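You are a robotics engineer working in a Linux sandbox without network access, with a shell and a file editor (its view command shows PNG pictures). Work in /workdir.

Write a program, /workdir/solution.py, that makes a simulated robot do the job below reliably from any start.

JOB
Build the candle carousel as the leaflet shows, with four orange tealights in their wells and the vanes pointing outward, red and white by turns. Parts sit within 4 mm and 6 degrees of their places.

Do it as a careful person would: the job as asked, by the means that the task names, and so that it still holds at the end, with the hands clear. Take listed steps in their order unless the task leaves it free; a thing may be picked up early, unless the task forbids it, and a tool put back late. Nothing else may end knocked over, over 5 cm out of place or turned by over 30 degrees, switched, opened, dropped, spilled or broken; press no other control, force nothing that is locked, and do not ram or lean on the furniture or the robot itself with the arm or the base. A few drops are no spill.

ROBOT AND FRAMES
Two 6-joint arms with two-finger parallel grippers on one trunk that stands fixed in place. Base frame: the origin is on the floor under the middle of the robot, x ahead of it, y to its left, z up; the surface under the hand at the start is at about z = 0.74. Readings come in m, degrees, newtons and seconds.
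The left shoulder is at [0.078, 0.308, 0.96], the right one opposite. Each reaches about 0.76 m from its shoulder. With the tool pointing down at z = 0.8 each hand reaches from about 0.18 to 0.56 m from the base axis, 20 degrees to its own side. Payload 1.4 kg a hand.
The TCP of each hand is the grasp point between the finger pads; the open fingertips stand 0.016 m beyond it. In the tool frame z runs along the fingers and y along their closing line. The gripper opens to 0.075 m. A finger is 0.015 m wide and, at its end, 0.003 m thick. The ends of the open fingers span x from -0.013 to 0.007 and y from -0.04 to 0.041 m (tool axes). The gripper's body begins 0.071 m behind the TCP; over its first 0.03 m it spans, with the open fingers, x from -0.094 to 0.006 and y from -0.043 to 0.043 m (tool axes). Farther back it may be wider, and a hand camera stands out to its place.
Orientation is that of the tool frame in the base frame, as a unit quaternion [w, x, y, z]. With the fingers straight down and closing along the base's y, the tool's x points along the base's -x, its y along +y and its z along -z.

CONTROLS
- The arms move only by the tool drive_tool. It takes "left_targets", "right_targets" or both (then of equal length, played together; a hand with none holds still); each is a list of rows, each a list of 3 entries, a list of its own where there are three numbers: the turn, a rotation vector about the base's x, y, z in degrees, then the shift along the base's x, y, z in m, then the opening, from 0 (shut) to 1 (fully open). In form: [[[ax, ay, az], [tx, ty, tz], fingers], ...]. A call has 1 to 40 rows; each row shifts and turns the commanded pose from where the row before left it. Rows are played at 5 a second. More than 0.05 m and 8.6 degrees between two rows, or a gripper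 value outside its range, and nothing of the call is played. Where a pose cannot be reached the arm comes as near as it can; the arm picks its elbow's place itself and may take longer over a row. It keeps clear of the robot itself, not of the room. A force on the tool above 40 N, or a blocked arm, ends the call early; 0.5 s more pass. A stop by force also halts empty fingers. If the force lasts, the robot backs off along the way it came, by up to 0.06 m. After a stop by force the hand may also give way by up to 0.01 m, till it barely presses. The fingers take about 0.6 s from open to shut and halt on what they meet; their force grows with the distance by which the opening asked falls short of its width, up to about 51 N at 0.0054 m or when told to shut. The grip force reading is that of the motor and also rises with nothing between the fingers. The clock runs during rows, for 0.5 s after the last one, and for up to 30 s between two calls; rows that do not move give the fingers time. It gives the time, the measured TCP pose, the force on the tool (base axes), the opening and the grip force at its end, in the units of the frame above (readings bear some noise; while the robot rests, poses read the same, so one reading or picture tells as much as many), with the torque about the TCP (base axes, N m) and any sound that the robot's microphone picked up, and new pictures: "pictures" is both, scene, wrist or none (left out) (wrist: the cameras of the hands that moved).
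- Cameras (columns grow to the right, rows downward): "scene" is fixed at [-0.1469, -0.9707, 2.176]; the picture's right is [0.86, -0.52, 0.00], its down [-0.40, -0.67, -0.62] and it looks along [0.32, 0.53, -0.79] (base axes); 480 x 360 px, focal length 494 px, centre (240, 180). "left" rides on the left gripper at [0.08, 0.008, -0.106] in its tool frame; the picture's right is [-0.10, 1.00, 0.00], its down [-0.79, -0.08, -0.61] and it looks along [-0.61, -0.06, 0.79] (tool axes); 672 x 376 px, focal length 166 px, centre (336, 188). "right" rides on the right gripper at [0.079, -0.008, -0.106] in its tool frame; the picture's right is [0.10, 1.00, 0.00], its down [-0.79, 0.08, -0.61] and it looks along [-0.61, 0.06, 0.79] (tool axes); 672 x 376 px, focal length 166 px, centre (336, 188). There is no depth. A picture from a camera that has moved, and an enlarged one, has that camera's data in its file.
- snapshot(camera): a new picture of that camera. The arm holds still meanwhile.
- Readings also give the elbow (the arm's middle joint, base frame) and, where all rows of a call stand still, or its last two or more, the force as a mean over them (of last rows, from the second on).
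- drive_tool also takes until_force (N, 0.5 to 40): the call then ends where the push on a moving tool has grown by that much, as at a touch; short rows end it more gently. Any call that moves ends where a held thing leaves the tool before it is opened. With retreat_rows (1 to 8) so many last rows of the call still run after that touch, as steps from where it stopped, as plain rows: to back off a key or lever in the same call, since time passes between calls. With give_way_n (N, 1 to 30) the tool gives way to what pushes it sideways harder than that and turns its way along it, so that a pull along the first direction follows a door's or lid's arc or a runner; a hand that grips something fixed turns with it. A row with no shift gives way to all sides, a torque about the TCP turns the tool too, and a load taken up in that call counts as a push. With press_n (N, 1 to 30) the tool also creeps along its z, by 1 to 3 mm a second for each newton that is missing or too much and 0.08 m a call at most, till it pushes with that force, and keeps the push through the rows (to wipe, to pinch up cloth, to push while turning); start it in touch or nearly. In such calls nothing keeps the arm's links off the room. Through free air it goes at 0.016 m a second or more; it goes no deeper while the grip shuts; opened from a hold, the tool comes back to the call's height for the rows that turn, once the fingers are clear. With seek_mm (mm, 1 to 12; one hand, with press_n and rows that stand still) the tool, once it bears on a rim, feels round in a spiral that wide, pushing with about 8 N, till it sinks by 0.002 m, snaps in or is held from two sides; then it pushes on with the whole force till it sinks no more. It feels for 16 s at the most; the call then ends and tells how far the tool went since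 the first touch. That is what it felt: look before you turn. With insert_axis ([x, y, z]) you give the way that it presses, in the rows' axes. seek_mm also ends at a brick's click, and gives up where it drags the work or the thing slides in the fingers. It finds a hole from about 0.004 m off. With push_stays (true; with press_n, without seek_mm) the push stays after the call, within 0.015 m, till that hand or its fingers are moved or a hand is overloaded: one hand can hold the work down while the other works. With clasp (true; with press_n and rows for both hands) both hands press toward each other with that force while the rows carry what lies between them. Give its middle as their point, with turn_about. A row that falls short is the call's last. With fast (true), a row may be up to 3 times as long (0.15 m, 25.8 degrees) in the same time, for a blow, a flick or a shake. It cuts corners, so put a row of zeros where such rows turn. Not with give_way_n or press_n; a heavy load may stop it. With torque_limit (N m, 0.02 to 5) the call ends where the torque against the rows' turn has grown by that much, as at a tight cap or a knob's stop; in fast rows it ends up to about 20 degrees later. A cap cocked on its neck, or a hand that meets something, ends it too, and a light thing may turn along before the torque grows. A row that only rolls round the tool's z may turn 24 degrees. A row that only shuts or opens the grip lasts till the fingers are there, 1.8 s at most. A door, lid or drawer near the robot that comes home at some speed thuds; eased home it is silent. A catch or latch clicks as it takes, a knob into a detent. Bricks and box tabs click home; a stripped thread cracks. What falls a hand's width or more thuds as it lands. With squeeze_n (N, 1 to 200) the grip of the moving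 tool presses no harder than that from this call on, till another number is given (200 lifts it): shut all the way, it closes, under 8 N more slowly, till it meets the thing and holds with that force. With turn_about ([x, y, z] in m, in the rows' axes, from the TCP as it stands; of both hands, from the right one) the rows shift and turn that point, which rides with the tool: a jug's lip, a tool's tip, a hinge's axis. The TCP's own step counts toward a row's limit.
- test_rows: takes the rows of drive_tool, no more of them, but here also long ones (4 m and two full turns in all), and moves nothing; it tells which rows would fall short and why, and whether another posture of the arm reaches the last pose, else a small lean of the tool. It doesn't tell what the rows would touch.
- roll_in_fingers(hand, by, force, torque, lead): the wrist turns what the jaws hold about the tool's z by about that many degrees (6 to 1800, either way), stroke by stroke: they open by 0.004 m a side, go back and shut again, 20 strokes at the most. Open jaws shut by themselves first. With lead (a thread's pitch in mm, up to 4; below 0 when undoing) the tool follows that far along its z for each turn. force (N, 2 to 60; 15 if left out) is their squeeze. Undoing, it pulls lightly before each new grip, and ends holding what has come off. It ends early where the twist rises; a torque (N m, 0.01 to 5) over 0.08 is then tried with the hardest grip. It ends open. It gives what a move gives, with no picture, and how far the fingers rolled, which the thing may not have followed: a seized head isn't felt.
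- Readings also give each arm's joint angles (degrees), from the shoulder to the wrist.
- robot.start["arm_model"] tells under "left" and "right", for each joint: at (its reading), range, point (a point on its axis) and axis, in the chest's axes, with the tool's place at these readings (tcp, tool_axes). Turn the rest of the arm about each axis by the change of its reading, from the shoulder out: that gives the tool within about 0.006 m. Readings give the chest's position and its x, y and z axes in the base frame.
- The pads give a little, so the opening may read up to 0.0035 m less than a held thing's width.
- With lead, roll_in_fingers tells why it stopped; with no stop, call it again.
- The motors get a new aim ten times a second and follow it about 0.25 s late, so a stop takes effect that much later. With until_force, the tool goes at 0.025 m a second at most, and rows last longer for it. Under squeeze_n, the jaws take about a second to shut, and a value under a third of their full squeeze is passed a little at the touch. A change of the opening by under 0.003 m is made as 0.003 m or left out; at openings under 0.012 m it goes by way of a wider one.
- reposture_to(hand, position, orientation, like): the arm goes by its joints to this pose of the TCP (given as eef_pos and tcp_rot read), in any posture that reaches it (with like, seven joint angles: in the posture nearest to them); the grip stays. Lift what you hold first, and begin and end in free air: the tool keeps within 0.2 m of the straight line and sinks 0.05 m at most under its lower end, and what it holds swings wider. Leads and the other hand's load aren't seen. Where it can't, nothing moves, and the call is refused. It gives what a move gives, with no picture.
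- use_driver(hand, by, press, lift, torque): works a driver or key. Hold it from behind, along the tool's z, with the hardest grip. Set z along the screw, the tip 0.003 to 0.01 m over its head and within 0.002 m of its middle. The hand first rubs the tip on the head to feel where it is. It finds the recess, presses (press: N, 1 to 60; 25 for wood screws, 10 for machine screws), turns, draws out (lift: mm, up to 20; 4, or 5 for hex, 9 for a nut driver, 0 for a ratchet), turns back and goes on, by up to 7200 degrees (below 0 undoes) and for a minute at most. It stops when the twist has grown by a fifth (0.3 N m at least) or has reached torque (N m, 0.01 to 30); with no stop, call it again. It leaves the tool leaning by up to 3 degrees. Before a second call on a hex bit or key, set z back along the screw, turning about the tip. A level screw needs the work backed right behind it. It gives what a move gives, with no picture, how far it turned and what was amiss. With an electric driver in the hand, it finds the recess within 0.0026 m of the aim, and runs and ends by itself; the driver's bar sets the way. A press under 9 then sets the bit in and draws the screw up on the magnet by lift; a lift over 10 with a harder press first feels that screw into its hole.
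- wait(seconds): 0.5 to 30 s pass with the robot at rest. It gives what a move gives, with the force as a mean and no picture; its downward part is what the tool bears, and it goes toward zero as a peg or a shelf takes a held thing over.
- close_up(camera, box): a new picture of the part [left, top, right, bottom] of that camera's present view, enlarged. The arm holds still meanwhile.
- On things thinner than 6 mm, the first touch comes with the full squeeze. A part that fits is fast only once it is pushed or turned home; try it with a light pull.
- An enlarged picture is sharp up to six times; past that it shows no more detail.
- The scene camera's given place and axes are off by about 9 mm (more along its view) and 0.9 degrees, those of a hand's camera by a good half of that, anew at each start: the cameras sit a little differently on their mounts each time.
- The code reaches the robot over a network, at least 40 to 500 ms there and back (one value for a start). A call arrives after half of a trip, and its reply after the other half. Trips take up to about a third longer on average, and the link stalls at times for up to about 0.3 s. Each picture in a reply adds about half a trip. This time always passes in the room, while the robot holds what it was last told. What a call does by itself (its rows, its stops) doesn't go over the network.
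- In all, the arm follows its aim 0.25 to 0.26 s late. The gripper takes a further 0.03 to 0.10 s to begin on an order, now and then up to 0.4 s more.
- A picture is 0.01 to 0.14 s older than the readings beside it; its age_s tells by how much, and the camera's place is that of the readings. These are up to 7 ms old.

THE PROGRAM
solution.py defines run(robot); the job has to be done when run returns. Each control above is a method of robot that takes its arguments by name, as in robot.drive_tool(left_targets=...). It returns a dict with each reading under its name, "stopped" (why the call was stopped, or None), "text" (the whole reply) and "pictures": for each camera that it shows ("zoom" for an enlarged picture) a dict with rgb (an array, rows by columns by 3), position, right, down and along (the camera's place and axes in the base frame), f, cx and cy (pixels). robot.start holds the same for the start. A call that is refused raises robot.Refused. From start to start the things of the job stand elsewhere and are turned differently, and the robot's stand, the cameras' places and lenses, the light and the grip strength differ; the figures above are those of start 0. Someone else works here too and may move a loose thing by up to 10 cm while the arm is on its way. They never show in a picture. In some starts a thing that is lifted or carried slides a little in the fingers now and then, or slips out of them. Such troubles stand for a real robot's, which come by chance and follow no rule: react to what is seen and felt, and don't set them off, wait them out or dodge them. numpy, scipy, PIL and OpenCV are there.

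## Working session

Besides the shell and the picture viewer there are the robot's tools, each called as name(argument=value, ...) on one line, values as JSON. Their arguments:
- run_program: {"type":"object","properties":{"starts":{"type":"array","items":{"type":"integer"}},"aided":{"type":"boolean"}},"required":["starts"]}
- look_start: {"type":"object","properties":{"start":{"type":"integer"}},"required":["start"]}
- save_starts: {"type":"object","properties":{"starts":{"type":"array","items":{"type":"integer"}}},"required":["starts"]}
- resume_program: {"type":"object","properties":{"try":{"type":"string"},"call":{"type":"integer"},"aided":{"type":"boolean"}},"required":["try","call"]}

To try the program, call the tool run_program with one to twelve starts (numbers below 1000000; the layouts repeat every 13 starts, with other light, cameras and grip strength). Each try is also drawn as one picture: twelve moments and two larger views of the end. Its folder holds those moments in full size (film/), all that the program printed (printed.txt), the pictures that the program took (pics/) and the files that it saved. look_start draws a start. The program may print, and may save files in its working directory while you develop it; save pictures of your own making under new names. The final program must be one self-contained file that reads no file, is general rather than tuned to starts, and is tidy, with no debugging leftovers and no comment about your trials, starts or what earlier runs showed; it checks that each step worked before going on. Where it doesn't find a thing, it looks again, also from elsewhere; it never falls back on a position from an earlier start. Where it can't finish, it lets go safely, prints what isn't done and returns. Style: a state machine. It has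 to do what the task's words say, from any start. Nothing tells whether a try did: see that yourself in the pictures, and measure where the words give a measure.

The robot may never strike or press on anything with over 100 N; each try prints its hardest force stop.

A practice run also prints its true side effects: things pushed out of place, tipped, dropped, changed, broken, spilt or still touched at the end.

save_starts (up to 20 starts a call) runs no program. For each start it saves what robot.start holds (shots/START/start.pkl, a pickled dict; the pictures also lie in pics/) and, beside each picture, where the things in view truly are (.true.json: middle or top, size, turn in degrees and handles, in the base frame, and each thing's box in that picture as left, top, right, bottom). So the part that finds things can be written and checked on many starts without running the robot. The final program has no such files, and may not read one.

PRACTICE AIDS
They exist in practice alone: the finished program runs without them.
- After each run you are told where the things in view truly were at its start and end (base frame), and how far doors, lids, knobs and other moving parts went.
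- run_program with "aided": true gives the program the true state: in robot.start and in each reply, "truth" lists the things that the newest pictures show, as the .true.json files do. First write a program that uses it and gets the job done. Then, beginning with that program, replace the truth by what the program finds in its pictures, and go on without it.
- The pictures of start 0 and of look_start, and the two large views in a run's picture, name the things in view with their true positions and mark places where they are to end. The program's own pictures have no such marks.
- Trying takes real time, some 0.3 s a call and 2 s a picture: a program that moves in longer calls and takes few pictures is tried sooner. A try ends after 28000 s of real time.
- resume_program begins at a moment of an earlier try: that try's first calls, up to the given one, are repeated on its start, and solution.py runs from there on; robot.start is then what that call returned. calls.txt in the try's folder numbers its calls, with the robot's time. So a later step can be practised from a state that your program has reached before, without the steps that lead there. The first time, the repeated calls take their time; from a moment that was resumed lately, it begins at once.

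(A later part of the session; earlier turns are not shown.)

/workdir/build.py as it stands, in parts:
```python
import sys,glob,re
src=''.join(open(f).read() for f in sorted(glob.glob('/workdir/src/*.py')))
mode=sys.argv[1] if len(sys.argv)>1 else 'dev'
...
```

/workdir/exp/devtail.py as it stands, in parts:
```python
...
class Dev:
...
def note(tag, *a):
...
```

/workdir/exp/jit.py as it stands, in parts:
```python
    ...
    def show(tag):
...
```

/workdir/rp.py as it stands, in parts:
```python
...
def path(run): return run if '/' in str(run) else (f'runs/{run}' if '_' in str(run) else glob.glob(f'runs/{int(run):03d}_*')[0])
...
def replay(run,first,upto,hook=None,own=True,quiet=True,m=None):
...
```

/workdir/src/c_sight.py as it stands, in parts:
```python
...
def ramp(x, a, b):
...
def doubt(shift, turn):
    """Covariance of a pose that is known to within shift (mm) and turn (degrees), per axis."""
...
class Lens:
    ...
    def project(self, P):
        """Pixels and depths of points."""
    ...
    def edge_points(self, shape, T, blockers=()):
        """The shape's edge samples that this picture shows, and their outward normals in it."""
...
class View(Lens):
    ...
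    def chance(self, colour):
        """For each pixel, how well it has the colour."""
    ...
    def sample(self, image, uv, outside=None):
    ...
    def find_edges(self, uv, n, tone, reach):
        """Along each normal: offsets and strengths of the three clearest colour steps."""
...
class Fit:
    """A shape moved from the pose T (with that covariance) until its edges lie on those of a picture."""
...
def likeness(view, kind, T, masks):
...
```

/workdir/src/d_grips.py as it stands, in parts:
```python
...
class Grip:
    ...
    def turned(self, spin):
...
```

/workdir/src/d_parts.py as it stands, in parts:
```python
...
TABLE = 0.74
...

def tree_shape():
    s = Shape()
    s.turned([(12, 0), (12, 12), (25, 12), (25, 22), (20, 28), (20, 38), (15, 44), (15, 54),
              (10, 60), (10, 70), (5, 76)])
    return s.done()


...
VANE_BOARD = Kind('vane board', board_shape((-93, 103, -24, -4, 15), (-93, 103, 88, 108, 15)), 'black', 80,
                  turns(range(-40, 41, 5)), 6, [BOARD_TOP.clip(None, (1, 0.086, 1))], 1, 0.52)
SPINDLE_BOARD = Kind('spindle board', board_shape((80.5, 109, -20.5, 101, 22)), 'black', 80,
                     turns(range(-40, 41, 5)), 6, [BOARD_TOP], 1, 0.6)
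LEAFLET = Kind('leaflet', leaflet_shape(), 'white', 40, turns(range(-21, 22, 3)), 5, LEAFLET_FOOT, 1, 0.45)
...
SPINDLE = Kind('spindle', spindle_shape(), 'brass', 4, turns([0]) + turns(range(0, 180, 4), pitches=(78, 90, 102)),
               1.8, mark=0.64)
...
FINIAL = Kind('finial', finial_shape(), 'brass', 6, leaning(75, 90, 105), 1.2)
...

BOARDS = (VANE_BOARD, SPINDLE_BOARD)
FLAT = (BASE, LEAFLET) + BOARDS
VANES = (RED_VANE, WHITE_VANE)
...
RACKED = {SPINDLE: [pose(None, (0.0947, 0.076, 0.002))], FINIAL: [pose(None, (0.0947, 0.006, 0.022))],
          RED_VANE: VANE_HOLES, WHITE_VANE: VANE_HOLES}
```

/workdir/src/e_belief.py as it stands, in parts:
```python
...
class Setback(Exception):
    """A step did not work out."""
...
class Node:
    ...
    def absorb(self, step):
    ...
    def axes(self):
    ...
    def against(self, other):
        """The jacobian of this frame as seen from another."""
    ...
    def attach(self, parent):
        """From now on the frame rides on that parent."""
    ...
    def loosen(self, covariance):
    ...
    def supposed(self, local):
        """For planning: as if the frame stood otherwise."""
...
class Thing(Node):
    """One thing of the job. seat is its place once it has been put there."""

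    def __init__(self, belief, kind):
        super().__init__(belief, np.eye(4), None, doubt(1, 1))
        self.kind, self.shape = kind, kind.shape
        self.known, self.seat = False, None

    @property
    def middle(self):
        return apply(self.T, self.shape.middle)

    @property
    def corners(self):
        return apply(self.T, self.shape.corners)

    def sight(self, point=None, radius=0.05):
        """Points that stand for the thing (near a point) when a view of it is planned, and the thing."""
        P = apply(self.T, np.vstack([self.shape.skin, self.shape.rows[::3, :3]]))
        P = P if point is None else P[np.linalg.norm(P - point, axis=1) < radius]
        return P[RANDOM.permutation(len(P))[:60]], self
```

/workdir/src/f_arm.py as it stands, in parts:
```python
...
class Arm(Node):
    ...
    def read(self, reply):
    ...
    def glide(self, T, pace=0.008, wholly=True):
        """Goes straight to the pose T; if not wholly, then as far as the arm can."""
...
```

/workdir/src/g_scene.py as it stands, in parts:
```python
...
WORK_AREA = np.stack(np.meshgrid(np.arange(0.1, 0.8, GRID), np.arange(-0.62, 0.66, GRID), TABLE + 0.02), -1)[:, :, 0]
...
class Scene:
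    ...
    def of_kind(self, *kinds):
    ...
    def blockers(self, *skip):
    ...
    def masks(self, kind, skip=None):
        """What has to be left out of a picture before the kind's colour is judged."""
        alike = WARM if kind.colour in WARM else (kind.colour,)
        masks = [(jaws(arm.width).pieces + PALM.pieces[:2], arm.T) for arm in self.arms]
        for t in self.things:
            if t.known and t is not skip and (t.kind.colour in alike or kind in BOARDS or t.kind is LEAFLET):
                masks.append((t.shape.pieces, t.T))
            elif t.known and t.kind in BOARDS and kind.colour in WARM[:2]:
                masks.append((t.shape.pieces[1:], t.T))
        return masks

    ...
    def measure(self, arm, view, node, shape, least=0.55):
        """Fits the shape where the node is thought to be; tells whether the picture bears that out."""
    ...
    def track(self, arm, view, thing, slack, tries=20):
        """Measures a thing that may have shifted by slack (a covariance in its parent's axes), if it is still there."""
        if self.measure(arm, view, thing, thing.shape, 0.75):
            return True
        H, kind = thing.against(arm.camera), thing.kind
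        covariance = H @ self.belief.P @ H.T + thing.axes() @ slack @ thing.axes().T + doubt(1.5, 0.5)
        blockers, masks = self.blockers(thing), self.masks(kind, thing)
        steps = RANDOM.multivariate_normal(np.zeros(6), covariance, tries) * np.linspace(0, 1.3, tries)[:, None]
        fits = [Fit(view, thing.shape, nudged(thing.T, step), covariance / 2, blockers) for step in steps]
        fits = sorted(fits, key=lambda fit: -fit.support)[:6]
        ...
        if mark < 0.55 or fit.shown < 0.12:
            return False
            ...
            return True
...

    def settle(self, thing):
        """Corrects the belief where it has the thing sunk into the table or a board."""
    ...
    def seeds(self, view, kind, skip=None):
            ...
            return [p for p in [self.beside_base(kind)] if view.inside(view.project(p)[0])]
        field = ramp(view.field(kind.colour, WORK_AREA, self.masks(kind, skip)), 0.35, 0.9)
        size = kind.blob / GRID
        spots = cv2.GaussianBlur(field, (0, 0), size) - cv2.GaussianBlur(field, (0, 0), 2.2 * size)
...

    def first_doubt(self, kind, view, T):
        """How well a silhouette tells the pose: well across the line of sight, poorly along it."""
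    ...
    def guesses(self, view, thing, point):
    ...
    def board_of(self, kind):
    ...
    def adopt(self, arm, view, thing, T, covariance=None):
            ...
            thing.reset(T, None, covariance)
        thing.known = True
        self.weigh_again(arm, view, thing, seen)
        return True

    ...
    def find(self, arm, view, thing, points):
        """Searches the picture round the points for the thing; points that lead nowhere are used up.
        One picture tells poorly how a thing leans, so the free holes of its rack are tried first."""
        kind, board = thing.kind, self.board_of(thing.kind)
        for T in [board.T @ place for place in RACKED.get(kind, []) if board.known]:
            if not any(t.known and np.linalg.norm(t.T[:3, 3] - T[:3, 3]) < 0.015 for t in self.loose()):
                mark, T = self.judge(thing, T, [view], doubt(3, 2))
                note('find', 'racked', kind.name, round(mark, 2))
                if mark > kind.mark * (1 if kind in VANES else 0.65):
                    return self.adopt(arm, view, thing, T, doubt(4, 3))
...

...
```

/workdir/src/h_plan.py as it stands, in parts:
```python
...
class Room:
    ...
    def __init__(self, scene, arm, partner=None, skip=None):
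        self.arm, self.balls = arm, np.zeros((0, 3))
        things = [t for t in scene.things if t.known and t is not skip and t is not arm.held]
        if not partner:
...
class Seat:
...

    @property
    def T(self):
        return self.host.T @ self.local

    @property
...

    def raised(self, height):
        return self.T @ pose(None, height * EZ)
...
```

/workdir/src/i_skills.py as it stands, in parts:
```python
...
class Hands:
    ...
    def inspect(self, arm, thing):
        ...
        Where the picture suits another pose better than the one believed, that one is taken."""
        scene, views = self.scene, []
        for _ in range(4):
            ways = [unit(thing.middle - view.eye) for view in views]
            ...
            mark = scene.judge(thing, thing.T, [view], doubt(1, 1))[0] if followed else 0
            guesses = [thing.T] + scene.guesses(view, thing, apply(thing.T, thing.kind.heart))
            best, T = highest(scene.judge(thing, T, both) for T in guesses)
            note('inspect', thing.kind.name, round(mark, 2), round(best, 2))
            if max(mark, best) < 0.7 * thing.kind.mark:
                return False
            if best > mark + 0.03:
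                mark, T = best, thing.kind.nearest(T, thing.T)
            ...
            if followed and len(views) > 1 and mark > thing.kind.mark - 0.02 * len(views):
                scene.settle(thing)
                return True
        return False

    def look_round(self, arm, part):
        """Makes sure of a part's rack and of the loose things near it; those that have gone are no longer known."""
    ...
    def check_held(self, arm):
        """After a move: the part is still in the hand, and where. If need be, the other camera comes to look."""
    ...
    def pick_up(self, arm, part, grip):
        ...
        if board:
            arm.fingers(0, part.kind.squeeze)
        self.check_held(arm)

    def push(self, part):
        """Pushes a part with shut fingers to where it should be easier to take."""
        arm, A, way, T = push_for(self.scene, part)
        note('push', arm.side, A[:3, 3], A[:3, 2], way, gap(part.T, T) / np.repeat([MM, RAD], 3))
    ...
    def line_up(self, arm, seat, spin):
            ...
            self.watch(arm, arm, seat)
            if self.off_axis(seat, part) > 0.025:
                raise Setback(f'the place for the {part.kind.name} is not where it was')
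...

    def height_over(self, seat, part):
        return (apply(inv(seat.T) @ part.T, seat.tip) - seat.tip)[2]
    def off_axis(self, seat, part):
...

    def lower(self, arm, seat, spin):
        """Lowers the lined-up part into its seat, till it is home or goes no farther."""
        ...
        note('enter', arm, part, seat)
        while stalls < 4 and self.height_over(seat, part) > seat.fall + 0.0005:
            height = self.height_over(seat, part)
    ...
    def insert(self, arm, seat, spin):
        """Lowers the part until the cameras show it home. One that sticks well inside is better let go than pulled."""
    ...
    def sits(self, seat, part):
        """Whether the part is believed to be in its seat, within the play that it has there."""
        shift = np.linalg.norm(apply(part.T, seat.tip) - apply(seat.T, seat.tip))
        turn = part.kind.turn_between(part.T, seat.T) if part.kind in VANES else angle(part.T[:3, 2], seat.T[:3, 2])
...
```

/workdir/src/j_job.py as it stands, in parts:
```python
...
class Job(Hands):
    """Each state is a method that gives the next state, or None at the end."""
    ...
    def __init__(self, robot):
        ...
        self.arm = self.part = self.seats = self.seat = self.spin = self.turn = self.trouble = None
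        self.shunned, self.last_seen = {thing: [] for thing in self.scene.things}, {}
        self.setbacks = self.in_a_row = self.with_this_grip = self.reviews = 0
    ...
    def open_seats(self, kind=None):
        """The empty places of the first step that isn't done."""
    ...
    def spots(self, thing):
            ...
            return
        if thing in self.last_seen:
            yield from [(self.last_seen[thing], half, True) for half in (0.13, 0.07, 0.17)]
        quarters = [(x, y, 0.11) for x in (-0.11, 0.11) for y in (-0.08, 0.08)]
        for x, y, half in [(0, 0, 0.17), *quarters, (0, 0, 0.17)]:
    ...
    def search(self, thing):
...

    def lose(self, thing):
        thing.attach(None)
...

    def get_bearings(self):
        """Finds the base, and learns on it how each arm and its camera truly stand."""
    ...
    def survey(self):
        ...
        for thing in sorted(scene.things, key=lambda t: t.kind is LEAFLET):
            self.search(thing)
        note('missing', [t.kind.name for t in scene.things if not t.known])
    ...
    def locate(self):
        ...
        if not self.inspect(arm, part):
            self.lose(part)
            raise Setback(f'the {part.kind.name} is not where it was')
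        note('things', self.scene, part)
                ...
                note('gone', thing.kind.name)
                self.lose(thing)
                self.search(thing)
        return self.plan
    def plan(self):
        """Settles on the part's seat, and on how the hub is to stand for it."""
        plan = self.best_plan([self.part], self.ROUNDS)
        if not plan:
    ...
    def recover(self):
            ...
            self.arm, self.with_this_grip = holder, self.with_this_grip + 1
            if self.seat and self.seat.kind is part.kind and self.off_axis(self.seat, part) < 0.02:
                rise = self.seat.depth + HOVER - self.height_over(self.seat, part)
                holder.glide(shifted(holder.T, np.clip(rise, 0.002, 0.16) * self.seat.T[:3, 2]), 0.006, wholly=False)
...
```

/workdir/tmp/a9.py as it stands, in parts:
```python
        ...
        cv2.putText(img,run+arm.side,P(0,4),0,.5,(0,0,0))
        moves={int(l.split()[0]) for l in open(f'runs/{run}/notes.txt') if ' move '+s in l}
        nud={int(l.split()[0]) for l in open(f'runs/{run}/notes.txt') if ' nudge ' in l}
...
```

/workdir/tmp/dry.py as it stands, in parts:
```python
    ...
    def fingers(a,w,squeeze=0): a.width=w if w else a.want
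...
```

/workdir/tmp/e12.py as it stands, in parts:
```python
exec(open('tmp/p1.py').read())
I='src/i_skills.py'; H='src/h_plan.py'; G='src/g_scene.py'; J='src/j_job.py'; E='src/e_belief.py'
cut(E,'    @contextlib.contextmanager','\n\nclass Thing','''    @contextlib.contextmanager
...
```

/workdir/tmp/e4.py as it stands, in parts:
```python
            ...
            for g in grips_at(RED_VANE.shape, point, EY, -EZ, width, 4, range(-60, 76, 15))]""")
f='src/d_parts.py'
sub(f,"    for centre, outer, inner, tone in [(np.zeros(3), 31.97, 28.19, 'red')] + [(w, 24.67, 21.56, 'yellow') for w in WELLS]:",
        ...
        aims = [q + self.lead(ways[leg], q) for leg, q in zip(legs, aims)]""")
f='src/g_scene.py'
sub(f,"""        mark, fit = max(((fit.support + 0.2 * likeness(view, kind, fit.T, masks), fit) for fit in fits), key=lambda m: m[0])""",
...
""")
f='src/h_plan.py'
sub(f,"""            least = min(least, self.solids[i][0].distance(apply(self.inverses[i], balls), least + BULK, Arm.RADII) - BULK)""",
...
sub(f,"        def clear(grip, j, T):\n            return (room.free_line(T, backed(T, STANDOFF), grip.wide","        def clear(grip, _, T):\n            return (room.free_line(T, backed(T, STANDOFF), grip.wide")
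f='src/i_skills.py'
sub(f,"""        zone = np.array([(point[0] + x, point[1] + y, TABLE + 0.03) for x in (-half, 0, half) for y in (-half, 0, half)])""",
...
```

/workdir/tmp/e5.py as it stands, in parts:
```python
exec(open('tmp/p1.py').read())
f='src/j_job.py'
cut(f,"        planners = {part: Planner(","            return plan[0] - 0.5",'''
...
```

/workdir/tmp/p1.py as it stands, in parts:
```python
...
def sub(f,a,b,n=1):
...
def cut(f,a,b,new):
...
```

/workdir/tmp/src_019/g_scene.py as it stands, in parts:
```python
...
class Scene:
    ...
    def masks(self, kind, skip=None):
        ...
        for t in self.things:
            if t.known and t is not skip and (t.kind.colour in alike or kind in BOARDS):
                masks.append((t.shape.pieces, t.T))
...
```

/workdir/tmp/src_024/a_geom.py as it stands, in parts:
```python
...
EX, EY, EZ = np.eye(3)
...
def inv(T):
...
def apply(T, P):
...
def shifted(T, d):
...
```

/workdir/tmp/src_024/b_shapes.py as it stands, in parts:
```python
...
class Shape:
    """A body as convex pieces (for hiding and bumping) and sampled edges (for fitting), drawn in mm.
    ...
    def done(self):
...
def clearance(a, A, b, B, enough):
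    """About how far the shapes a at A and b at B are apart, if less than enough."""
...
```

```bash
cd /workdir && for r in runs/027_* runs/029_*; do echo "$r: $(grep -E 'inspect spindle|find racked spindle' $r/notes.txt | head -6 | sed -E 's/(inspect|find) //; s/spindle //' | tr '\n' ';')"; done
./py build.py dev >/dev/null; cat > tmp/i1.py <<'E'
import sys; sys.path.insert(0,'/workdir')
from rp import *
run,call=sys.argv[1],int(sys.argv[2])
def hook(m,n,tag,*a):
    if n==call and tag=='inspect':
        fr=sys._getframe(3).f_locals
        view,thing,sc=fr['view'],fr['thing'],fr['scene']
        h=m.Dev.hook; m.Dev.hook=lambda *a:None
        for T in fr['guesses']:
            for cov in (None,m.doubt(3,2)):
                c=sc.first_doubt(thing.kind,view,T) if cov is None else cov
                fit=m.Fit(view,thing.shape,T,c,sc.blockers(thing))
                print(np.round(fit.T[:3,3],3),np.round(fit.T[:3,2],2),round(fit.support,2),round(m.likeness(view,thing.kind,fit.T,sc.masks(thing.kind,thing)),2))
        ch=view.chance('brass'); im=np.clip(view.rgb,0,255).astype(np.uint8)
        show([im,np.dstack([ch*255]*3).astype(np.uint8)],2,1.0)
        m.Dev.hook=h
replay(run,call,call,hook,own=True)
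E
./py tmp/i1.py 029_start1307 302
```

```text
runs/027_start13: 50 racked 0.34;52 racked 0.42;284 0 0.65;286 0 0.23;290 racked 0.62;292 0 0.81;
runs/027_start15: 51 racked 0.5;327 0 0.84;329 0.2 0.72;
runs/027_start16: 50 racked 0.49;243 0 0.81;245 0.15 0.77;
runs/027_start17: 50 racked 0.25;52 racked 0.47;282 0 0.78;284 0.0 0.76;
runs/027_start21: 50 racked 0.38;52 racked 0.51;259 0 0.79;261 0.0 0.78;
runs/027_start23: 50 racked 0.24;52 racked 0.47;281 0 0.77;283 0.0 0.77;
runs/027_start24: 51 racked 0.19;53 racked 0.49;289 0 0.68;291 0.0 0.71;
runs/027_start25: 50 racked 0.2;52 racked 0.19;54 racked 0.0;56 racked 0.46;245 0 0.74;247 0.66 0.68;
runs/029_start1301: 51 racked 0.48;255 0 0.79;257 0.19 0.82;
runs/029_start1302: 50 racked 0.0;52 racked 0.18;54 racked 0.13;56 racked 0.22;58 racked 0.0;60 racked 0.0;
runs/029_start1303: 50 racked 0.53;270 0 0.81;272 0.77 0.79;
runs/029_start1304: 51 racked 0.32;53 racked 0.23;55 racked 0.22;57 racked 0.0;59 racked 0.44;256 0 0.78;
runs/029_start1305: 50 racked 0.42;272 0 0.79;274 0.18 0.77;
runs/029_start1306: 50 racked 0.26;52 racked 0.55;226 0 0.81;228 0.0 0.7;
runs/029_start1307: 51 racked 0.48;302 0 0.55;304 0 0.19;308 racked 0.0;310 racked 0.01;312 racked 0.0;
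runs/029_start1309: 52 racked 0.24;54 racked 0.28;56 racked 0.6;229 0 0.79;231 0.0 0.7;
runs/029_start1310: 50 racked 0.31;52 racked 0.55;261 0 0.79;263 0.0 0.77;
runs/029_start1311: 51 racked 0.26;53 racked 0.39;55 racked 0.0;57 racked 0.0;59 racked 0.0;61 racked 0.67;
runs/029_start1312: 60 racked 0.34;62 racked 0.63;275 0 0.73;277 0.76 0.76;
[0.62 0.36 0.74] [0.05 0.   1.  ] 0.99 0.26
[0.62 0.36 0.75] [0.03 0.01 1.  ] 1.0 0.24
[0.74 0.31 0.77] [-0.9   0.42  0.09] 0.74 0.41
[0.75 0.31 0.75] [-0.9   0.39  0.2 ] 0.7 0.39
[0.62 0.36 0.74] [ 0.07 -0.    1.  ] 0.99 0.25
[0.62 0.36 0.75] [0.03 0.01 1.  ] 1.0 0.26
```

View /workdir/tmp/m.png

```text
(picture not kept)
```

```bash
cd /workdir && cat > tmp/e1.py <<'E'
import sys; sys.path.insert(0,'/workdir')
from rp import *
import re
def slip(m,sc,view,rod,SHAFT):
    MM=m.MM
    _,P,uv,n,tone,_=view.edge_points(SHAFT,rod.T,sc.blockers(rod))
    if len(P)<10: return 0,0,0
    reach=max(2.5,0.8*MM*view.f/np.linalg.norm(rod.middle-view.eye))
    offset,strength=view.find_edges(uv,n,tone,reach)
    edged=((np.abs(offset)<0.7*reach)&(strength>0.025)).any(1)
    brass=view.sample(view.chance('brass'),view.project(m.apply(rod.T,P*(0.5,0.5,1)))[0][None])[0]
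    votes=edged+brass-1
    shifts=np.arange(-30,31)*MM
    gains=np.array([votes[np.abs(P[:,2]-s-0.075)<0.0735].sum()-0.5*abs(s)/MM for s in shifts])
    return shifts[np.argmax(gains)]/MM, gains.max()-gains[30], votes[np.abs(P[:,2]-0.075)<0.07].mean()
for run in sys.argv[1:]:
    notes=open(f'runs/{run}/notes.txt').read().split('\n')
    calls=[int(l.split()[0]) for l in notes if re.match(r'\d+ state \w+ spindle ',l)]
    first,last=calls[0],min(calls[-1]+3,calls[0]+140)
    S={}; out={}
    def hook(m,n,tag,*a):
        if tag=='state':
            for k,v in list(out.items()): print(run,k,v); del out[k]
        if tag in('fit','measure'):
            fr=sys._getframe(3).f_locals
            node=fr.get('node')
            if getattr(node,'kind',None) is m.SPINDLE and fr['fit'].support>0.7:
                if not S:
                    s=m.Shape(); s.turned([(3,-40),(3,190)],'yellow',rims=False); S[0]=s.done()
                fit=fr['fit']; sc=fr['self']
                with node.supposed(m.inv(node.parent.T)@fit.T if node.parent else fit.T):
                    r=slip(m,sc,fr['view'],node,S[0]); mid=node.middle; ax=node.T[:3,2]
                tr=m.Dev.robot.truth; tr=tr.get('things',[]) if isinstance(tr,dict) else tr
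                t=[t for t in tr if t['name']=='spindle']
                e=((np.array(t[0]['centre'])-mid)@ax*1000) if t else np.nan
                out[n]=f"{fr['arm'].side[0]} slip {r[0]:.0f} gain {r[1]:.1f} in {r[2]:.2f} true {e:.1f}"
    try: replay(run,first+1,last,hook,own=True)
    except Exception as e: print('ERR',run,repr(e))
E
timeout 550 ./py tmp/e1.py 029_start1304 029_start1301 029_start1303 2>&1 | sed 's/029_start//' | paste - - | cut -c1-150
```

```text
1304 256 l slip 0 gain 0.0 in 0.99 true 6.9	1304 258 l slip 0 gain 0.0 in 0.98 true 1.0
1304 263 l slip 0 gain 0.0 in 1.00 true -0.5	1304 265 l slip -4 gain 3.0 in 0.99 true -0.0
1304 271 l slip -14 gain 10.1 in 0.82 true -12.0	1304 273 l slip -11 gain 8.5 in 0.82 true -12.9
1304 274 l slip -11 gain 8.5 in 1.00 true -11.6	1304 276 r slip -11 gain 8.5 in 0.97 true -9.6
1304 277 l slip -12 gain 10.0 in 1.00 true -9.8	1304 289 l slip -9 gain 7.5 in 1.00 true -9.1
1304 301 r slip -6 gain 5.0 in 1.00 true -8.8	1304 302 l slip -6 gain 5.0 in 1.00 true -9.4
1304 307 r slip -5 gain 3.5 in 1.00 true -8.6	1304 309 l slip -6 gain 5.0 in 1.00 true -9.3
1304 312 l slip -2 gain 1.0 in 1.00 true -4.6	1304 317 r slip -5 gain 3.5 in 0.98 true -4.7
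1304 318 l slip -6 gain 5.0 in 1.00 true -4.8	1304 321 r slip -5 gain 3.5 in 0.98 true -5.0
1304 322 l slip -6 gain 5.0 in 1.00 true -5.1	1304 325 r slip -5 gain 3.5 in 0.95 true -3.9
1304 326 l slip -5 gain 3.5 in 1.00 true -3.7	1304 335 r slip 0 gain 0.0 in 0.96 true -3.1
1304 336 l slip 0 gain 0.0 in 1.00 true -4.6	1304 342 r slip 0 gain 0.0 in 1.00 true -4.3
1304 343 l slip 0 gain 0.0 in 1.00 true -4.9	1304 349 r slip 0 gain 0.0 in 0.98 true -4.4
1304 350 l slip 0 gain 0.0 in 1.00 true -4.9	SETBACK 362 the spindle does not sit in its place
1304 353 l slip -5 gain 5.5 in 0.96 true -4.9	1304 354 r slip 0 gain 0.0 in 0.95 true -5.0
1304 356 l slip -2 gain 3.0 in 0.99 true -5.0	1304 358 r slip -5 gain 5.0 in 0.98 true -5.0
1304 360 l slip -4 gain 4.0 in 0.99 true -4.7	1304 362 r slip -5 gain 4.2 in 0.98 true -4.9
SETBACK 367 the spindle is not where it was	1301 255 l slip 0 gain 0.0 in 0.99 true 5.7
1301 257 l slip 0 gain 0.0 in 1.00 true 2.0	1301 262 l slip 0 gain 0.0 in 1.00 true -1.4
1301 264 l slip -5 gain 4.5 in 0.95 true 0.4	1301 271 l slip -2 gain 0.7 in 0.94 true -2.0
1301 273 l slip -2 gain 0.7 in 0.96 true -1.0	1301 274 l slip 0 gain 0.0 in 1.00 true 0.1
1301 276 r slip 0 gain 0.0 in 0.91 true 1.4	1301 277 l slip 0 gain 0.0 in 1.00 true 1.3
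1301 285 r slip 0 gain 0.0 in 0.92 true 1.5	1301 286 l slip 0 gain 0.0 in 1.00 true 1.1
1301 289 r slip 0 gain 0.0 in 0.93 true 1.1	1301 290 l slip 0 gain 0.0 in 1.00 true 0.9
1301 293 r slip 0 gain 0.0 in 0.88 true 0.8	1301 294 l slip 0 gain 0.0 in 1.00 true 1.7
1301 301 r slip 0 gain 0.0 in 0.95 true 1.9	1301 302 l slip 0 gain 0.0 in 0.81 true 0.6
1301 305 l slip 2 gain 0.9 in 1.00 true 0.9	1301 306 r slip 2 gain 0.8 in 0.93 true 1.3
1303 270 l slip 0 gain 0.0 in 1.00 true 4.0	1303 272 l slip 0 gain 0.0 in 1.00 true 0.7
1303 277 l slip 0 gain 0.0 in 1.00 true -2.0	1303 279 l slip -5 gain 5.5 in 0.90 true -1.6
1303 286 l slip 0 gain 0.0 in 0.72 true -2.3	1303 288 l slip -2 gain 0.8 in 0.74 true -3.6
1303 289 l slip 0 gain 0.0 in 1.00 true -2.9	1303 291 r slip 0 gain 0.0 in 0.96 true -1.4
1303 292 l slip -2 gain 0.0 in 1.00 true -1.5	1303 297 r slip 0 gain 0.0 in 0.92 true -0.9
1303 298 l slip -2 gain 0.0 in 1.00 true -0.5	1303 301 r slip 0 gain 0.0 in 1.00 true 0.1
1303 302 l slip 0 gain 0.0 in 1.00 true -0.2	1303 305 r slip 0 gain 0.0 in 1.00 true 0.2
1303 306 l slip 0 gain 0.0 in 1.00 true -0.2	1303 309 r slip 0 gain 0.0 in 0.96 true -0.2
1303 310 l slip 0 gain 0.0 in 1.00 true -0.4	1303 314 r slip 0 gain 0.0 in 0.93 true 0.5
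1303 315 l slip 0 gain 0.0 in 1.00 true 0.3	1303 322 r slip 0 gain 0.0 in 0.97 true 0.3
1303 323 l slip 0 gain 0.0 in 0.67 true -0.8	1303 326 l slip -1 gain 0.5 in 1.00 true -1.3
1303 327 r slip -1 gain 1.3 in 1.00 true -1.4	
```

```bash
cd /workdir && cat > tmp/p30.py <<'E'
exec(open('tmp/p1.py').read())
# leaflet is masked only where spots are sought
sub('src/g_scene.py',"(t.kind.colour in alike or kind in BOARDS or t.kind is LEAFLET):","(t.kind.colour in alike or kind in BOARDS):")
sub('src/g_scene.py',"""        field = ramp(view.field(kind.colour, WORK_AREA, self.masks(kind, skip)), 0.35, 0.9)
""","""        masks = self.masks(kind, skip) + [(t.shape.pieces, t.T) for t in self.of_kind(LEAFLET) if t.known]
        field = ramp(view.field(kind.colour, WORK_AREA, masks), 0.35, 0.9)
""")
# ends of the spindle
sub('src/g_scene.py',"""        if self.measure(arm, view, thing, thing.shape, 0.75):
            return True
        H, kind = thing.against(arm.camera), thing.kind
""","""        found = self.measure(arm, view, thing, thing.shape, 0.75) or self.retrace(arm, view, thing, slack, tries)
        if found and thing.kind is SPINDLE and thing.parent and not thing.seat:
            self.find_ends(arm, view, thing)
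        return found

    def find_ends(self, arm, view, rod):
        \"\"\"The spindle's sides don't tell how far it has slid along itself, so this looks where they end.\"\"\"
        _, P, uv, n, tone, _ = view.edge_points(SHAFT, rod.T, self.blockers(rod))
        if len(P) < 10:
            return
        reach = max(2.5, 0.8 * MM * view.f / np.linalg.norm(rod.middle - view.eye))
        offset, strength = view.find_edges(uv, n, tone, reach)
        within = view.project(apply(rod.T, P * (0.5, 0.5, 1)))[0]
        votes = ((np.abs(offset) < 0.7 * reach) & (strength > 0.025)).any(1) - 1
        votes = votes + view.sample(view.chance('brass'), within[None])[0]
        slide = max(range(-30, 31), key=lambda s: votes[np.abs(P[:, 2] / MM - 75 - s) < 73.5].sum() - 0.5 * abs(s))
        note('ends', slide)
        if abs(slide) > 2:
            axis = np.r_[rod.local[:3, 2], 0, 0, 0] * MM
            rod.absorb(slide * axis)
            rod.loosen(2 * np.outer(axis, axis))
            self.measure(arm, view, rod, rod.shape)

    def retrace(self, arm, view, thing, slack, tries):
        \"\"\"Fits the thing from many poses within its slack, and takes the best fit if it is good enough.\"\"\"
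        H, kind = thing.against(arm.camera), thing.kind
""")
sub('src/d_parts.py',"""def tree_shape():""","""def shaft_shape():
    \"\"\"The spindle's sides, drawn on beyond both of its ends.\"\"\"
    s = Shape()
    s.turned([(3, -30), (3, 180)], 'yellow', rims=False)
    return s.done()


def tree_shape():""")
sub('src/d_parts.py',"""BOARDS = (VANE_BOARD, SPINDLE_BOARD)
""","""SHAFT = shaft_shape()
BOARDS = (VANE_BOARD, SPINDLE_BOARD)
""")
# lost things stay in the way, and are sought where they were
sub('src/e_belief.py','''    """One thing of the job. seat is its place once it has been put there."""''',
 '''    """One thing of the job. seat is its place once it has been put there. One that was seen but is no longer known
    keeps its last pose, and is kept clear of there."""''')
sub('src/e_belief.py',"self.known, self.seat = False, None","self.seen, self.known, self.seat = False, False, None")
sub('src/g_scene.py',"        thing.known = True\n","        thing.seen = thing.known = True\n")
sub('src/h_plan.py',"things = [t for t in scene.things if t.known and t is not skip and t is not arm.held]","things = [t for t in scene.things if t.seen and t is not skip and t is not arm.held]")
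sub('src/g_scene.py','''        One picture tells poorly how a thing leans, so the free holes of its rack are tried first."""
        kind, board = thing.kind, self.board_of(thing.kind)
        for T in [board.T @ place for place in RACKED.get(kind, []) if board.known]:
''','''        One picture tells poorly how a thing leans, so the free holes of its rack and its last pose are tried first."""
        kind, board = thing.kind, self.board_of(thing.kind)
        holes = [board.T @ place for place in RACKED.get(kind, []) if board.known]
        for T in holes + [thing.T] * (thing.seen and kind not in FLAT):
''')
sub('src/g_scene.py',"if mark > kind.mark * (1 if kind in VANES else 0.65):","if mark > kind.mark * (0.65 if kind in (SPINDLE, FINIAL) else 1):")
sub('src/j_job.py',"self.shunned, self.last_seen = {thing: [] for thing in self.scene.things}, {}","self.shunned = {thing: [] for thing in self.scene.things}")
sub('src/j_job.py',"""        if thing in self.last_seen:
            yield from [(self.last_seen[thing], half, True) for half in (0.13, 0.07, 0.17)]
""","""        if thing.seen:
            yield from [(thing.middle, half, True) for half in (0.13, 0.07, 0.17)]
""")
cut('src/j_job.py',"    def lose(self, thing):","    def get_bearings(self):","")
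sub('src/e_belief.py',"""    @property
    def middle(self):
        return apply(self.T, self.shape.middle)
""","""    def lose(self):
        self.attach(None)
        self.known = False

    @property
    def middle(self):
        return apply(self.T, self.shape.middle)
""")
sub('src/j_job.py',"""            self.lose(part)
            raise Setback(f'the {part.kind.name} is not where it was')""","""            part.lose()
            raise Setback(f'the {part.kind.name} is not where it was')""")
sub('src/j_job.py',"""                self.lose(thing)
                self.search(thing)""","""                self.search(thing)""")
sub('src/j_job.py',"""            self.lose(part)
            holder.fingers(holder.grip.loose)""","""            part.lose()
            part.local = shifted(part.T, (TABLE - part.corners[:, 2].min()) * EZ)
            holder.fingers(holder.grip.loose)""")
# inspect keeps the first belief in the running
sub('src/i_skills.py',"scene, views = self.scene, []\n        for _ in range(4):","scene, views, first = self.scene, [], thing.T\n        for _ in range(4):")
sub('src/i_skills.py',"guesses = [thing.T] + scene.guesses(view, thing, apply(thing.T, thing.kind.heart))","guesses = [first] + [thing.T] * bool(views) + scene.guesses(view, thing, apply(thing.T, thing.kind.heart))")
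sub('src/i_skills.py',"""            if max(mark, best) < 0.7 * thing.kind.mark:
                return False
""","""            if max(mark, best) < 0.7 * thing.kind.mark:
                break
""")
sub('src/i_skills.py',"""                scene.settle(thing)
                return True
        return False
""","""                scene.settle(thing)
                return True
        thing.local = first
        return False
""")
sub('src/i_skills.py',"""            arm.fingers(0, part.kind.squeeze)
        self.check_held(arm)

    def push""","""            arm.fingers(0, part.kind.squeeze)
        self.check_held(arm)
        if board and clearance(part.shape, part.T, board.shape, board.T, 0.01) < 0.008:
            arm.glide(shifted(arm.T, 0.02 * EZ), 0.006, wholly=False)

    def push""")
E
./py tmp/p30.py && grep -n "last_seen\|self.lose\|known = \|attach(" src/*.py exp/devtail.py; cat exp/devtail.py; cat build.py
```

```text
src/e_belief.py:71:    def attach(self, parent):
src/e_belief.py:108:        self.attach(None)
src/e_belief.py:109:        self.known = False
src/g_scene.py:202:        thing.seen = thing.known = True
src/i_skills.py:117:                thing.known = scene.track(arm, view, thing, doubt(3, 6))
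src/i_skills.py:146:        part.attach(arm)
src/i_skills.py:199:            board.known = False
src/i_skills.py:332:        part.attach(host)
src/j_job.py:153:        known = [t for t in self.scene.loose() if t.known]
src/j_job.py:246:            part.attach(None)
exp/devtail.py:107:        job.hub = job.scene.of_kind(HUB)[0]; job.uncalibrated = []; job.shunned = {t: [] for t in job.scene.things}; job.last_seen = {}


# ================================================================ development harness
import pickle as _pk, time as _tm, os as _os, traceback as _tb, json as _js
np.set_printoptions(precision=2, suppress=True, linewidth=220)
class Dev:
    robot = None; out = None; before = None; hook = None; t0 = _tm.time(); job = None
class Logged:
    def __init__(s, r, n=0):
        s.r = r; s.Refused = r.Refused; s.n = n; s.truth = {}
        s.f = open('log.pkl', 'wb'); s.start = s.dump('start', {}, r.start)
    def dump(s, name, k, rep):
        rep = dict(rep); pics = rep.get('pictures', {})
        rep['pictures'] = {c: {**p, 'rgb': cv2.imencode('.jpg', p['rgb'][..., ::-1], [1, 97, cv2.IMWRITE_JPEG_SAMPLING_FACTOR, cv2.IMWRITE_JPEG_SAMPLING_FACTOR_444])[1]} for c, p in pics.items()}
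        _pk.dump((s.n, name, k, rep, ''), s.f); s.f.flush()
        rep = dict(rep); rep['pictures'] = {c: {**p, 'rgb': cv2.imdecode(p['rgb'], 1)[..., ::-1].copy()} for c, p in rep['pictures'].items()}
        s.last = rep
        if rep.get('truth'): s.truth = rep['truth']
        return rep
    def __getattr__(s, name):
        def call(**k):
            s.n += 1
            return s.dump(name, k, getattr(s.r, name)(**k))
        return call
_U = np.repeat([MM, RAD], 3)
def _name(n):
    return n.kind.name if isinstance(n, Thing) else n.side if isinstance(n, Arm) else str(n)
def _truth(t):
    tr = Dev.robot.truth
    tr = tr.get('things', []) if isinstance(tr, dict) else tr
    key = t.kind.name.split()[-1] if t.kind in (TEALIGHT, TREE, HUB, BASE) else t.kind.name
    c = [x for x in tr if x['name'].endswith(key)]
    if not c: return ''
    x = min(c, key=lambda x: np.linalg.norm(np.array(x['centre']) - t.middle))
    return f" true{(np.array(x['centre']) * 1e3)} d{(t.middle - x['centre']) * 1e3} yaw {x.get('yaw')} tilt {x.get('tilt')}"
def _ids():
    g = globals(); ids = {}
    for k, v in g.items():
        if isinstance(v, Kind):
            ids[id(v)] = ('kind', k); ids.setdefault(id(v.shape), ('shape', k))
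    return ids
class _Dump(_pk.Pickler):
    def persistent_id(s, o):
        if o is Dev.robot: return ('robot', 0)
        if isinstance(o, View): return ('none', 0)
        if isinstance(o, type) and globals().get(o.__name__) is o and o.__module__ == Job.__module__: return ('kind', o.__name__)
        return s.ids.get(id(o))
class _Load(_pk.Unpickler):
    def persistent_load(s, p):
        return Dev.robot if p[0] == 'robot' else None if p[0] == 'none' else globals()[p[1]] if p[0] == 'kind' else globals()[p[1]].shape
def checkpoint(job, state):
    with open(f'cp_{Dev.robot.n}.pkl', 'wb') as f:
        d = _Dump(f); d.ids = _ids(); d.dump((job, state.__name__, RANDOM.bit_generator.state, Dev.first))
def restore(path):
    job, state, rs, first = _Load(open(path, 'rb')).load()
    RANDOM.bit_generator.state = rs; Dev.first = first
    return job, state
def note(tag, *a):
    if Dev.hook: Dev.hook(tag, *a)
    if tag == 'before nudge': Dev.motors = a[0].motors; return
    if tag == 'surprise':
        if a[0] < 25: return
        a = (round(a[0]),)
    if tag == 'fit':
        side, node, fit, least = a; tag = 'measure'
        a = (side, _name(node), 'ok' if fit.support >= least and fit.shown > 0.12 else 'NO', f'sup {fit.support:.2f} shown {fit.shown:.2f} r {fit.range:.2f}', gap(node.T, fit.T) / _U)
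    elif tag == 'state':
        if not Dev.hook: checkpoint(*a)
        a = (a[1].__name__.upper(), _name(a[0].part), f'clock {Dev.robot.last.get("clock")} real {_tm.time() - Dev.t0:.0f} cpu {_tm.process_time():.0f}')
    elif tag == 'things':
        ts = a[1:] or [t for t in a[0].things if t.known]
        a = ['\n   ' + f'{t.kind.name} {t.middle * 1e3} z{t.T[:3, 2]} yaw {math.atan2(t.T[1, 0], t.T[0, 0]) / RAD:.0f}' + _truth(t) for t in ts]
    elif tag == 'grasp':
        arm, part, grip = a
        a = (arm.side, part.kind.name, 'err(tool)', np.kron(np.eye(2), arm.T[:3, :3].T) @ gap(arm.T, part.T @ grip.G) / _U, 'q', arm.q / RAD, 'G', grip.G[:3, 3] / MM, grip.G[:3, 2])
    elif tag in ('enter', 'pushed'):
        arm, part, seat = a
        H = carry(apply(part.T, seat.tip) - part.T[:3, 3]) @ part.against(seat.host)
        a = (arm.side, 'tip', (apply(part.T, seat.tip) - seat.mouth) / MM, 'tilt', swing(seat.T[:3, 2], part.T[:3, 2]) / RAD, 'sd', np.sqrt(np.diag(H @ arm.belief.P @ H.T)) / _U, 'q', arm.q / RAD, 'F', Dev.robot.last.get(arm.side + '_wrist_force'), _truth(part))
    elif tag == 'seated':
        part, seat, e = a
        a = (part.kind.name, np.array(e), gap(seat.T, part.kind.nearest(part.T, seat.T)) / _U, _truth(part))
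    elif tag == 'setback':
        print('SETBACK', Dev.robot.n, a[0])
    print(Dev.robot.n, tag, *a, file=Dev.out, flush=True)
RESUME = None
def run(robot):
    Dev.out = open('notes.txt', 'w')
    Dev.robot = Logged(robot, RESUME[1] if RESUME else 0)
    try:
        if RESUME:
            job, state = restore(f'/workdir/runs/{RESUME[0]}/cp_{RESUME[1]}.pkl')
            Dev.robot.start = Dev.first
            state = RESUME[2] or state
        else:
            Dev.first = {**Dev.robot.start, 'pictures': {k: {**p, 'rgb': p['rgb'][..., :0]} for k, p in Dev.robot.start['pictures'].items()}}
            job, state = Job(Dev.robot), 'get_bearings'
        job.run(getattr(job, state))
    except Exception:
        print(_tb.format_exc()[-900:])
_restore = restore
def restore(path):
    job, state = _restore(path)
    for old, new in zip(sum(job.steps, []), sum(seats_of(job.scene), [])):
        part = old.part; old.__dict__.update(new.__dict__); old.part = part
    if not isinstance(job.shunned, dict):
        job.hub = job.scene.of_kind(HUB)[0]; job.uncalibrated = []; job.shunned = {t: [] for t in job.scene.things}; job.last_seen = {}
        job.in_a_row = job.with_this_grip = job.turns = job.reviews = 0; job.trouble = None
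    return job, state
_restore2 = restore
def restore(path):
    job, state = _restore2(path)
    a, b = job.scene.arms
    if not hasattr(a, 'partner'):
        a.partner, b.partner = b, a
        for arm in (a, b): arm.aims_at(arm.aim, 6)
    return job, state
import sys,glob,re
src=''.join(open(f).read() for f in sorted(glob.glob('/workdir/src/*.py')))
mode=sys.argv[1] if len(sys.argv)>1 else 'dev'
if mode=='final':
    src=''.join(l for l in src.splitlines(True) if not l.lstrip().startswith('note('))
else:
    src+=open('/workdir/exp/devtail.py').read()
    if mode=='resume': src+=f'RESUME=({sys.argv[2]!r},{int(sys.argv[3])},{(sys.argv[4] if len(sys.argv)>4 and sys.argv[4]!="-" else None)!r})\n'
    for extra in sys.argv[2:]:
        if extra.endswith('.py'): src+=open(extra).read()
compile(src,'solution.py','exec'); open('/workdir/solution.py','w').write(src); print(mode,len(src.splitlines()),'lines')
```

```bash
cd /workdir && cat > tmp/p31.py <<'E'
exec(open('tmp/p1.py').read())
sub('src/h_plan.py',"""    def raised(self, height):""","""    def miss(self, part):
        \"\"\"How far the part's tip is from where it belongs, in the seat's axes.\"\"\"
        return apply(inv(self.T) @ part.T, self.tip) - self.tip

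    def raised(self, height):""")
cut('src/i_skills.py',"    def height_over(self, seat, part):","    def lower(self, arm, seat, spin):","")
import re
for f in ('src/i_skills.py','src/j_job.py'):
    s=open(f).read()
    s=s.replace("self.height_over(seat, part)","seat.miss(part)[2]").replace("self.height_over(self.seat, part)","self.seat.miss(part)[2]")
    s=s.replace("self.off_axis(seat, part)","np.linalg.norm(seat.miss(part)[:2])").replace("self.off_axis(self.seat, part)","np.linalg.norm(self.seat.miss(part)[:2])")
    open(f,'w').write(s)
sub('src/i_skills.py',"shift = np.linalg.norm(apply(part.T, seat.tip) - apply(seat.T, seat.tip))","shift = np.linalg.norm(seat.miss(part))")
sub('src/j_job.py','''        """Settles on the part's seat, and on how the hub is to stand for it."""
''','''        """Settles on the part's seat, and on how the hub is to stand for it. After a setback it may be there already."""
        for seat in self.open_seats(self.part.kind):
            if self.in_a_row % 3 and np.linalg.norm(seat.miss(self.part)) < 0.005:
                self.seat = seat
                self.part.attach(seat.host)
                return self.check
''')
s=open('exp/devtail.py').read()
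s+='''_restore3 = restore
def restore(path):
    job, state = _restore3(path)
    for t in job.scene.things:
        if not hasattr(t, 'seen'): t.seen = t.known
    return job, state
'''
open('exp/devtail.py','w').write(s)
E
./py tmp/p31.py && ./py build.py final && ./py tmp/lint.py; grep -n "height_over\|off_axis" src/*.py exp/devtail.py; grep -n "state" runs/029_start1304/notes.txt | sed -n '30,48p' | cut -c1-100; ./py build.py resume 029_start1304 258
```

```text
final 2680 lines
LONG 2519 121 """Settles on the part's seat, and on how the hub is to stand for it. After a setback it may be there already."""
UNUSED local planner {'_turn'}
attrs never read set()
431:211 state FIT tealight clock None real 585 cpu 20
509:251 state CHECK tealight clock 491.4 real 683 cpu 23
515:253 state CHOOSE tealight clock None real 686 cpu 23
516:253 state LOCATE spindle clock None real 686 cpu 23
529:260 state PLAN spindle clock None real 708 cpu 24
531:260 state PICK spindle clock None real 708 cpu 24
543:271 state CARRY spindle clock None real 738 cpu 24
545:271 state FIT spindle clock None real 738 cpu 24
702:352 state CHECK spindle clock 641.2 real 927 cpu 27
723:362 state RECOVER spindle clock None real 951 cpu 28
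724:364 state CHOOSE spindle clock 661.9 real 954 cpu 28
725:364 state LOCATE spindle clock 661.9 real 954 cpu 28
730:367 state RECOVER spindle clock None real 962 cpu 29
733:371 state CHOOSE spindle clock None real 968 cpu 29
854:410 state RECOVER spindle clock None real 1077 cpu 32
855:412 state CHOOSE spindle clock 784.0 real 1079 cpu 32
864:415 state LOCATE spindle clock None real 1087 cpu 32
868:417 state RECOVER spindle clock None real 1094 cpu 32
871:421 state CHOOSE spindle clock None real 1104 cpu 32
resume 2835 lines
```

```bash
cd /workdir && sed -i 's/"""Settles on the part.s seat, and on how the hub is to stand for it. After a setback it may be there already."""/"""Settles on the part'"'"'s seat, and on how the hub is to stand for it. After a setback it may sit already."""/' src/j_job.py && cat > tmp/stop_sp.py <<'E'
_choose = Job.choose
def choose(self):
    if self.steps[1][0].part: print('spindle seated, stop'); return None
    return _choose(self)
Job.choose = choose
E
./py build.py resume 029_start1304 260 - tmp/stop_sp.py
```

```text
resume 2840 lines
```

resume_program(try="029_start1304", call=260, aided=true)

```text
start 1304: the program ran to its end; ended at 596 s after 52 calls; force stops 0; side effects: none; picture: runs/030_start1304/film.png
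truly, at the start (base frame, m): carousel base middle [0.475, 0.121, 0.753], turned 96.0 degrees; spindle middle [0.555, 0.483, 0.826], turned -90.0 degrees; wooden tree middle [0.335, 0.206, 0.758], turned -11.0 degrees; vane hub middle [0.606, 0.328, 0.761], turned -158.0 degrees; finial middle [0.554, 0.413, 0.786], turned -90.0 degrees; orange tealight middle [0.37, 0.508, 0.756], turned 99.0 degrees; orange tealight middle [0.321, 0.426, 0.754], turned -23.0 degrees; orange tealight middle [0.487, 0.482, 0.756], turned -13.0 degrees; orange tealight middle [0.41, 0.401, 0.756], turned -120.0 degrees; red vane middle [0.365, 0.002, 0.753], turned -8.0 degrees; white vane middle [0.464, -0.087, 0.765], turned -90.0 degrees; red vane middle [0.464, -0.199, 0.765], turned -90.0 degrees; white vane middle [0.38, -0.237, 0.752], turned -85.0 degrees; red vane middle [0.612, -0.084, 0.749], turned -109.0 degrees; white vane middle [0.544, -0.199, 0.765], turned -90.0 degrees; spindle board middle [0.46, 0.405, 0.755], turned -90.0 degrees
truly, at the end (base frame, m): carousel base middle [0.475, 0.121, 0.753], turned 96.0 degrees; spindle middle [0.473, 0.122, 0.821], turned -130.0 degrees; wooden tree middle [0.335, 0.206, 0.758], turned -11.0 degrees; vane hub middle [0.606, 0.328, 0.761], turned -158.0 degrees; finial middle [0.554, 0.413, 0.786], turned -90.0 degrees; orange tealight middle [0.518, 0.176, 0.767], turned 47.0 degrees; orange tealight middle [0.529, 0.077, 0.767], turned -167.0 degrees; orange tealight middle [0.419, 0.165, 0.767], turned -52.0 degrees; orange tealight middle [0.43, 0.066, 0.767], turned -169.0 degrees; red vane middle [0.365, 0.002, 0.753], turned -8.0 degrees; white vane middle [0.464, -0.087, 0.765], turned -90.0 degrees; red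 vane middle [0.464, -0.199, 0.765], turned -90.0 degrees; white vane middle [0.38, -0.237, 0.752], turned -85.0 degrees; red vane middle [0.612, -0.084, 0.749], turned -109.0 degrees; white vane middle [0.544, -0.199, 0.765], turned -90.0 degrees; vane board middle [0.46, -0.145, 0.752], turned -90.0 degrees
spindle seated, stop
```

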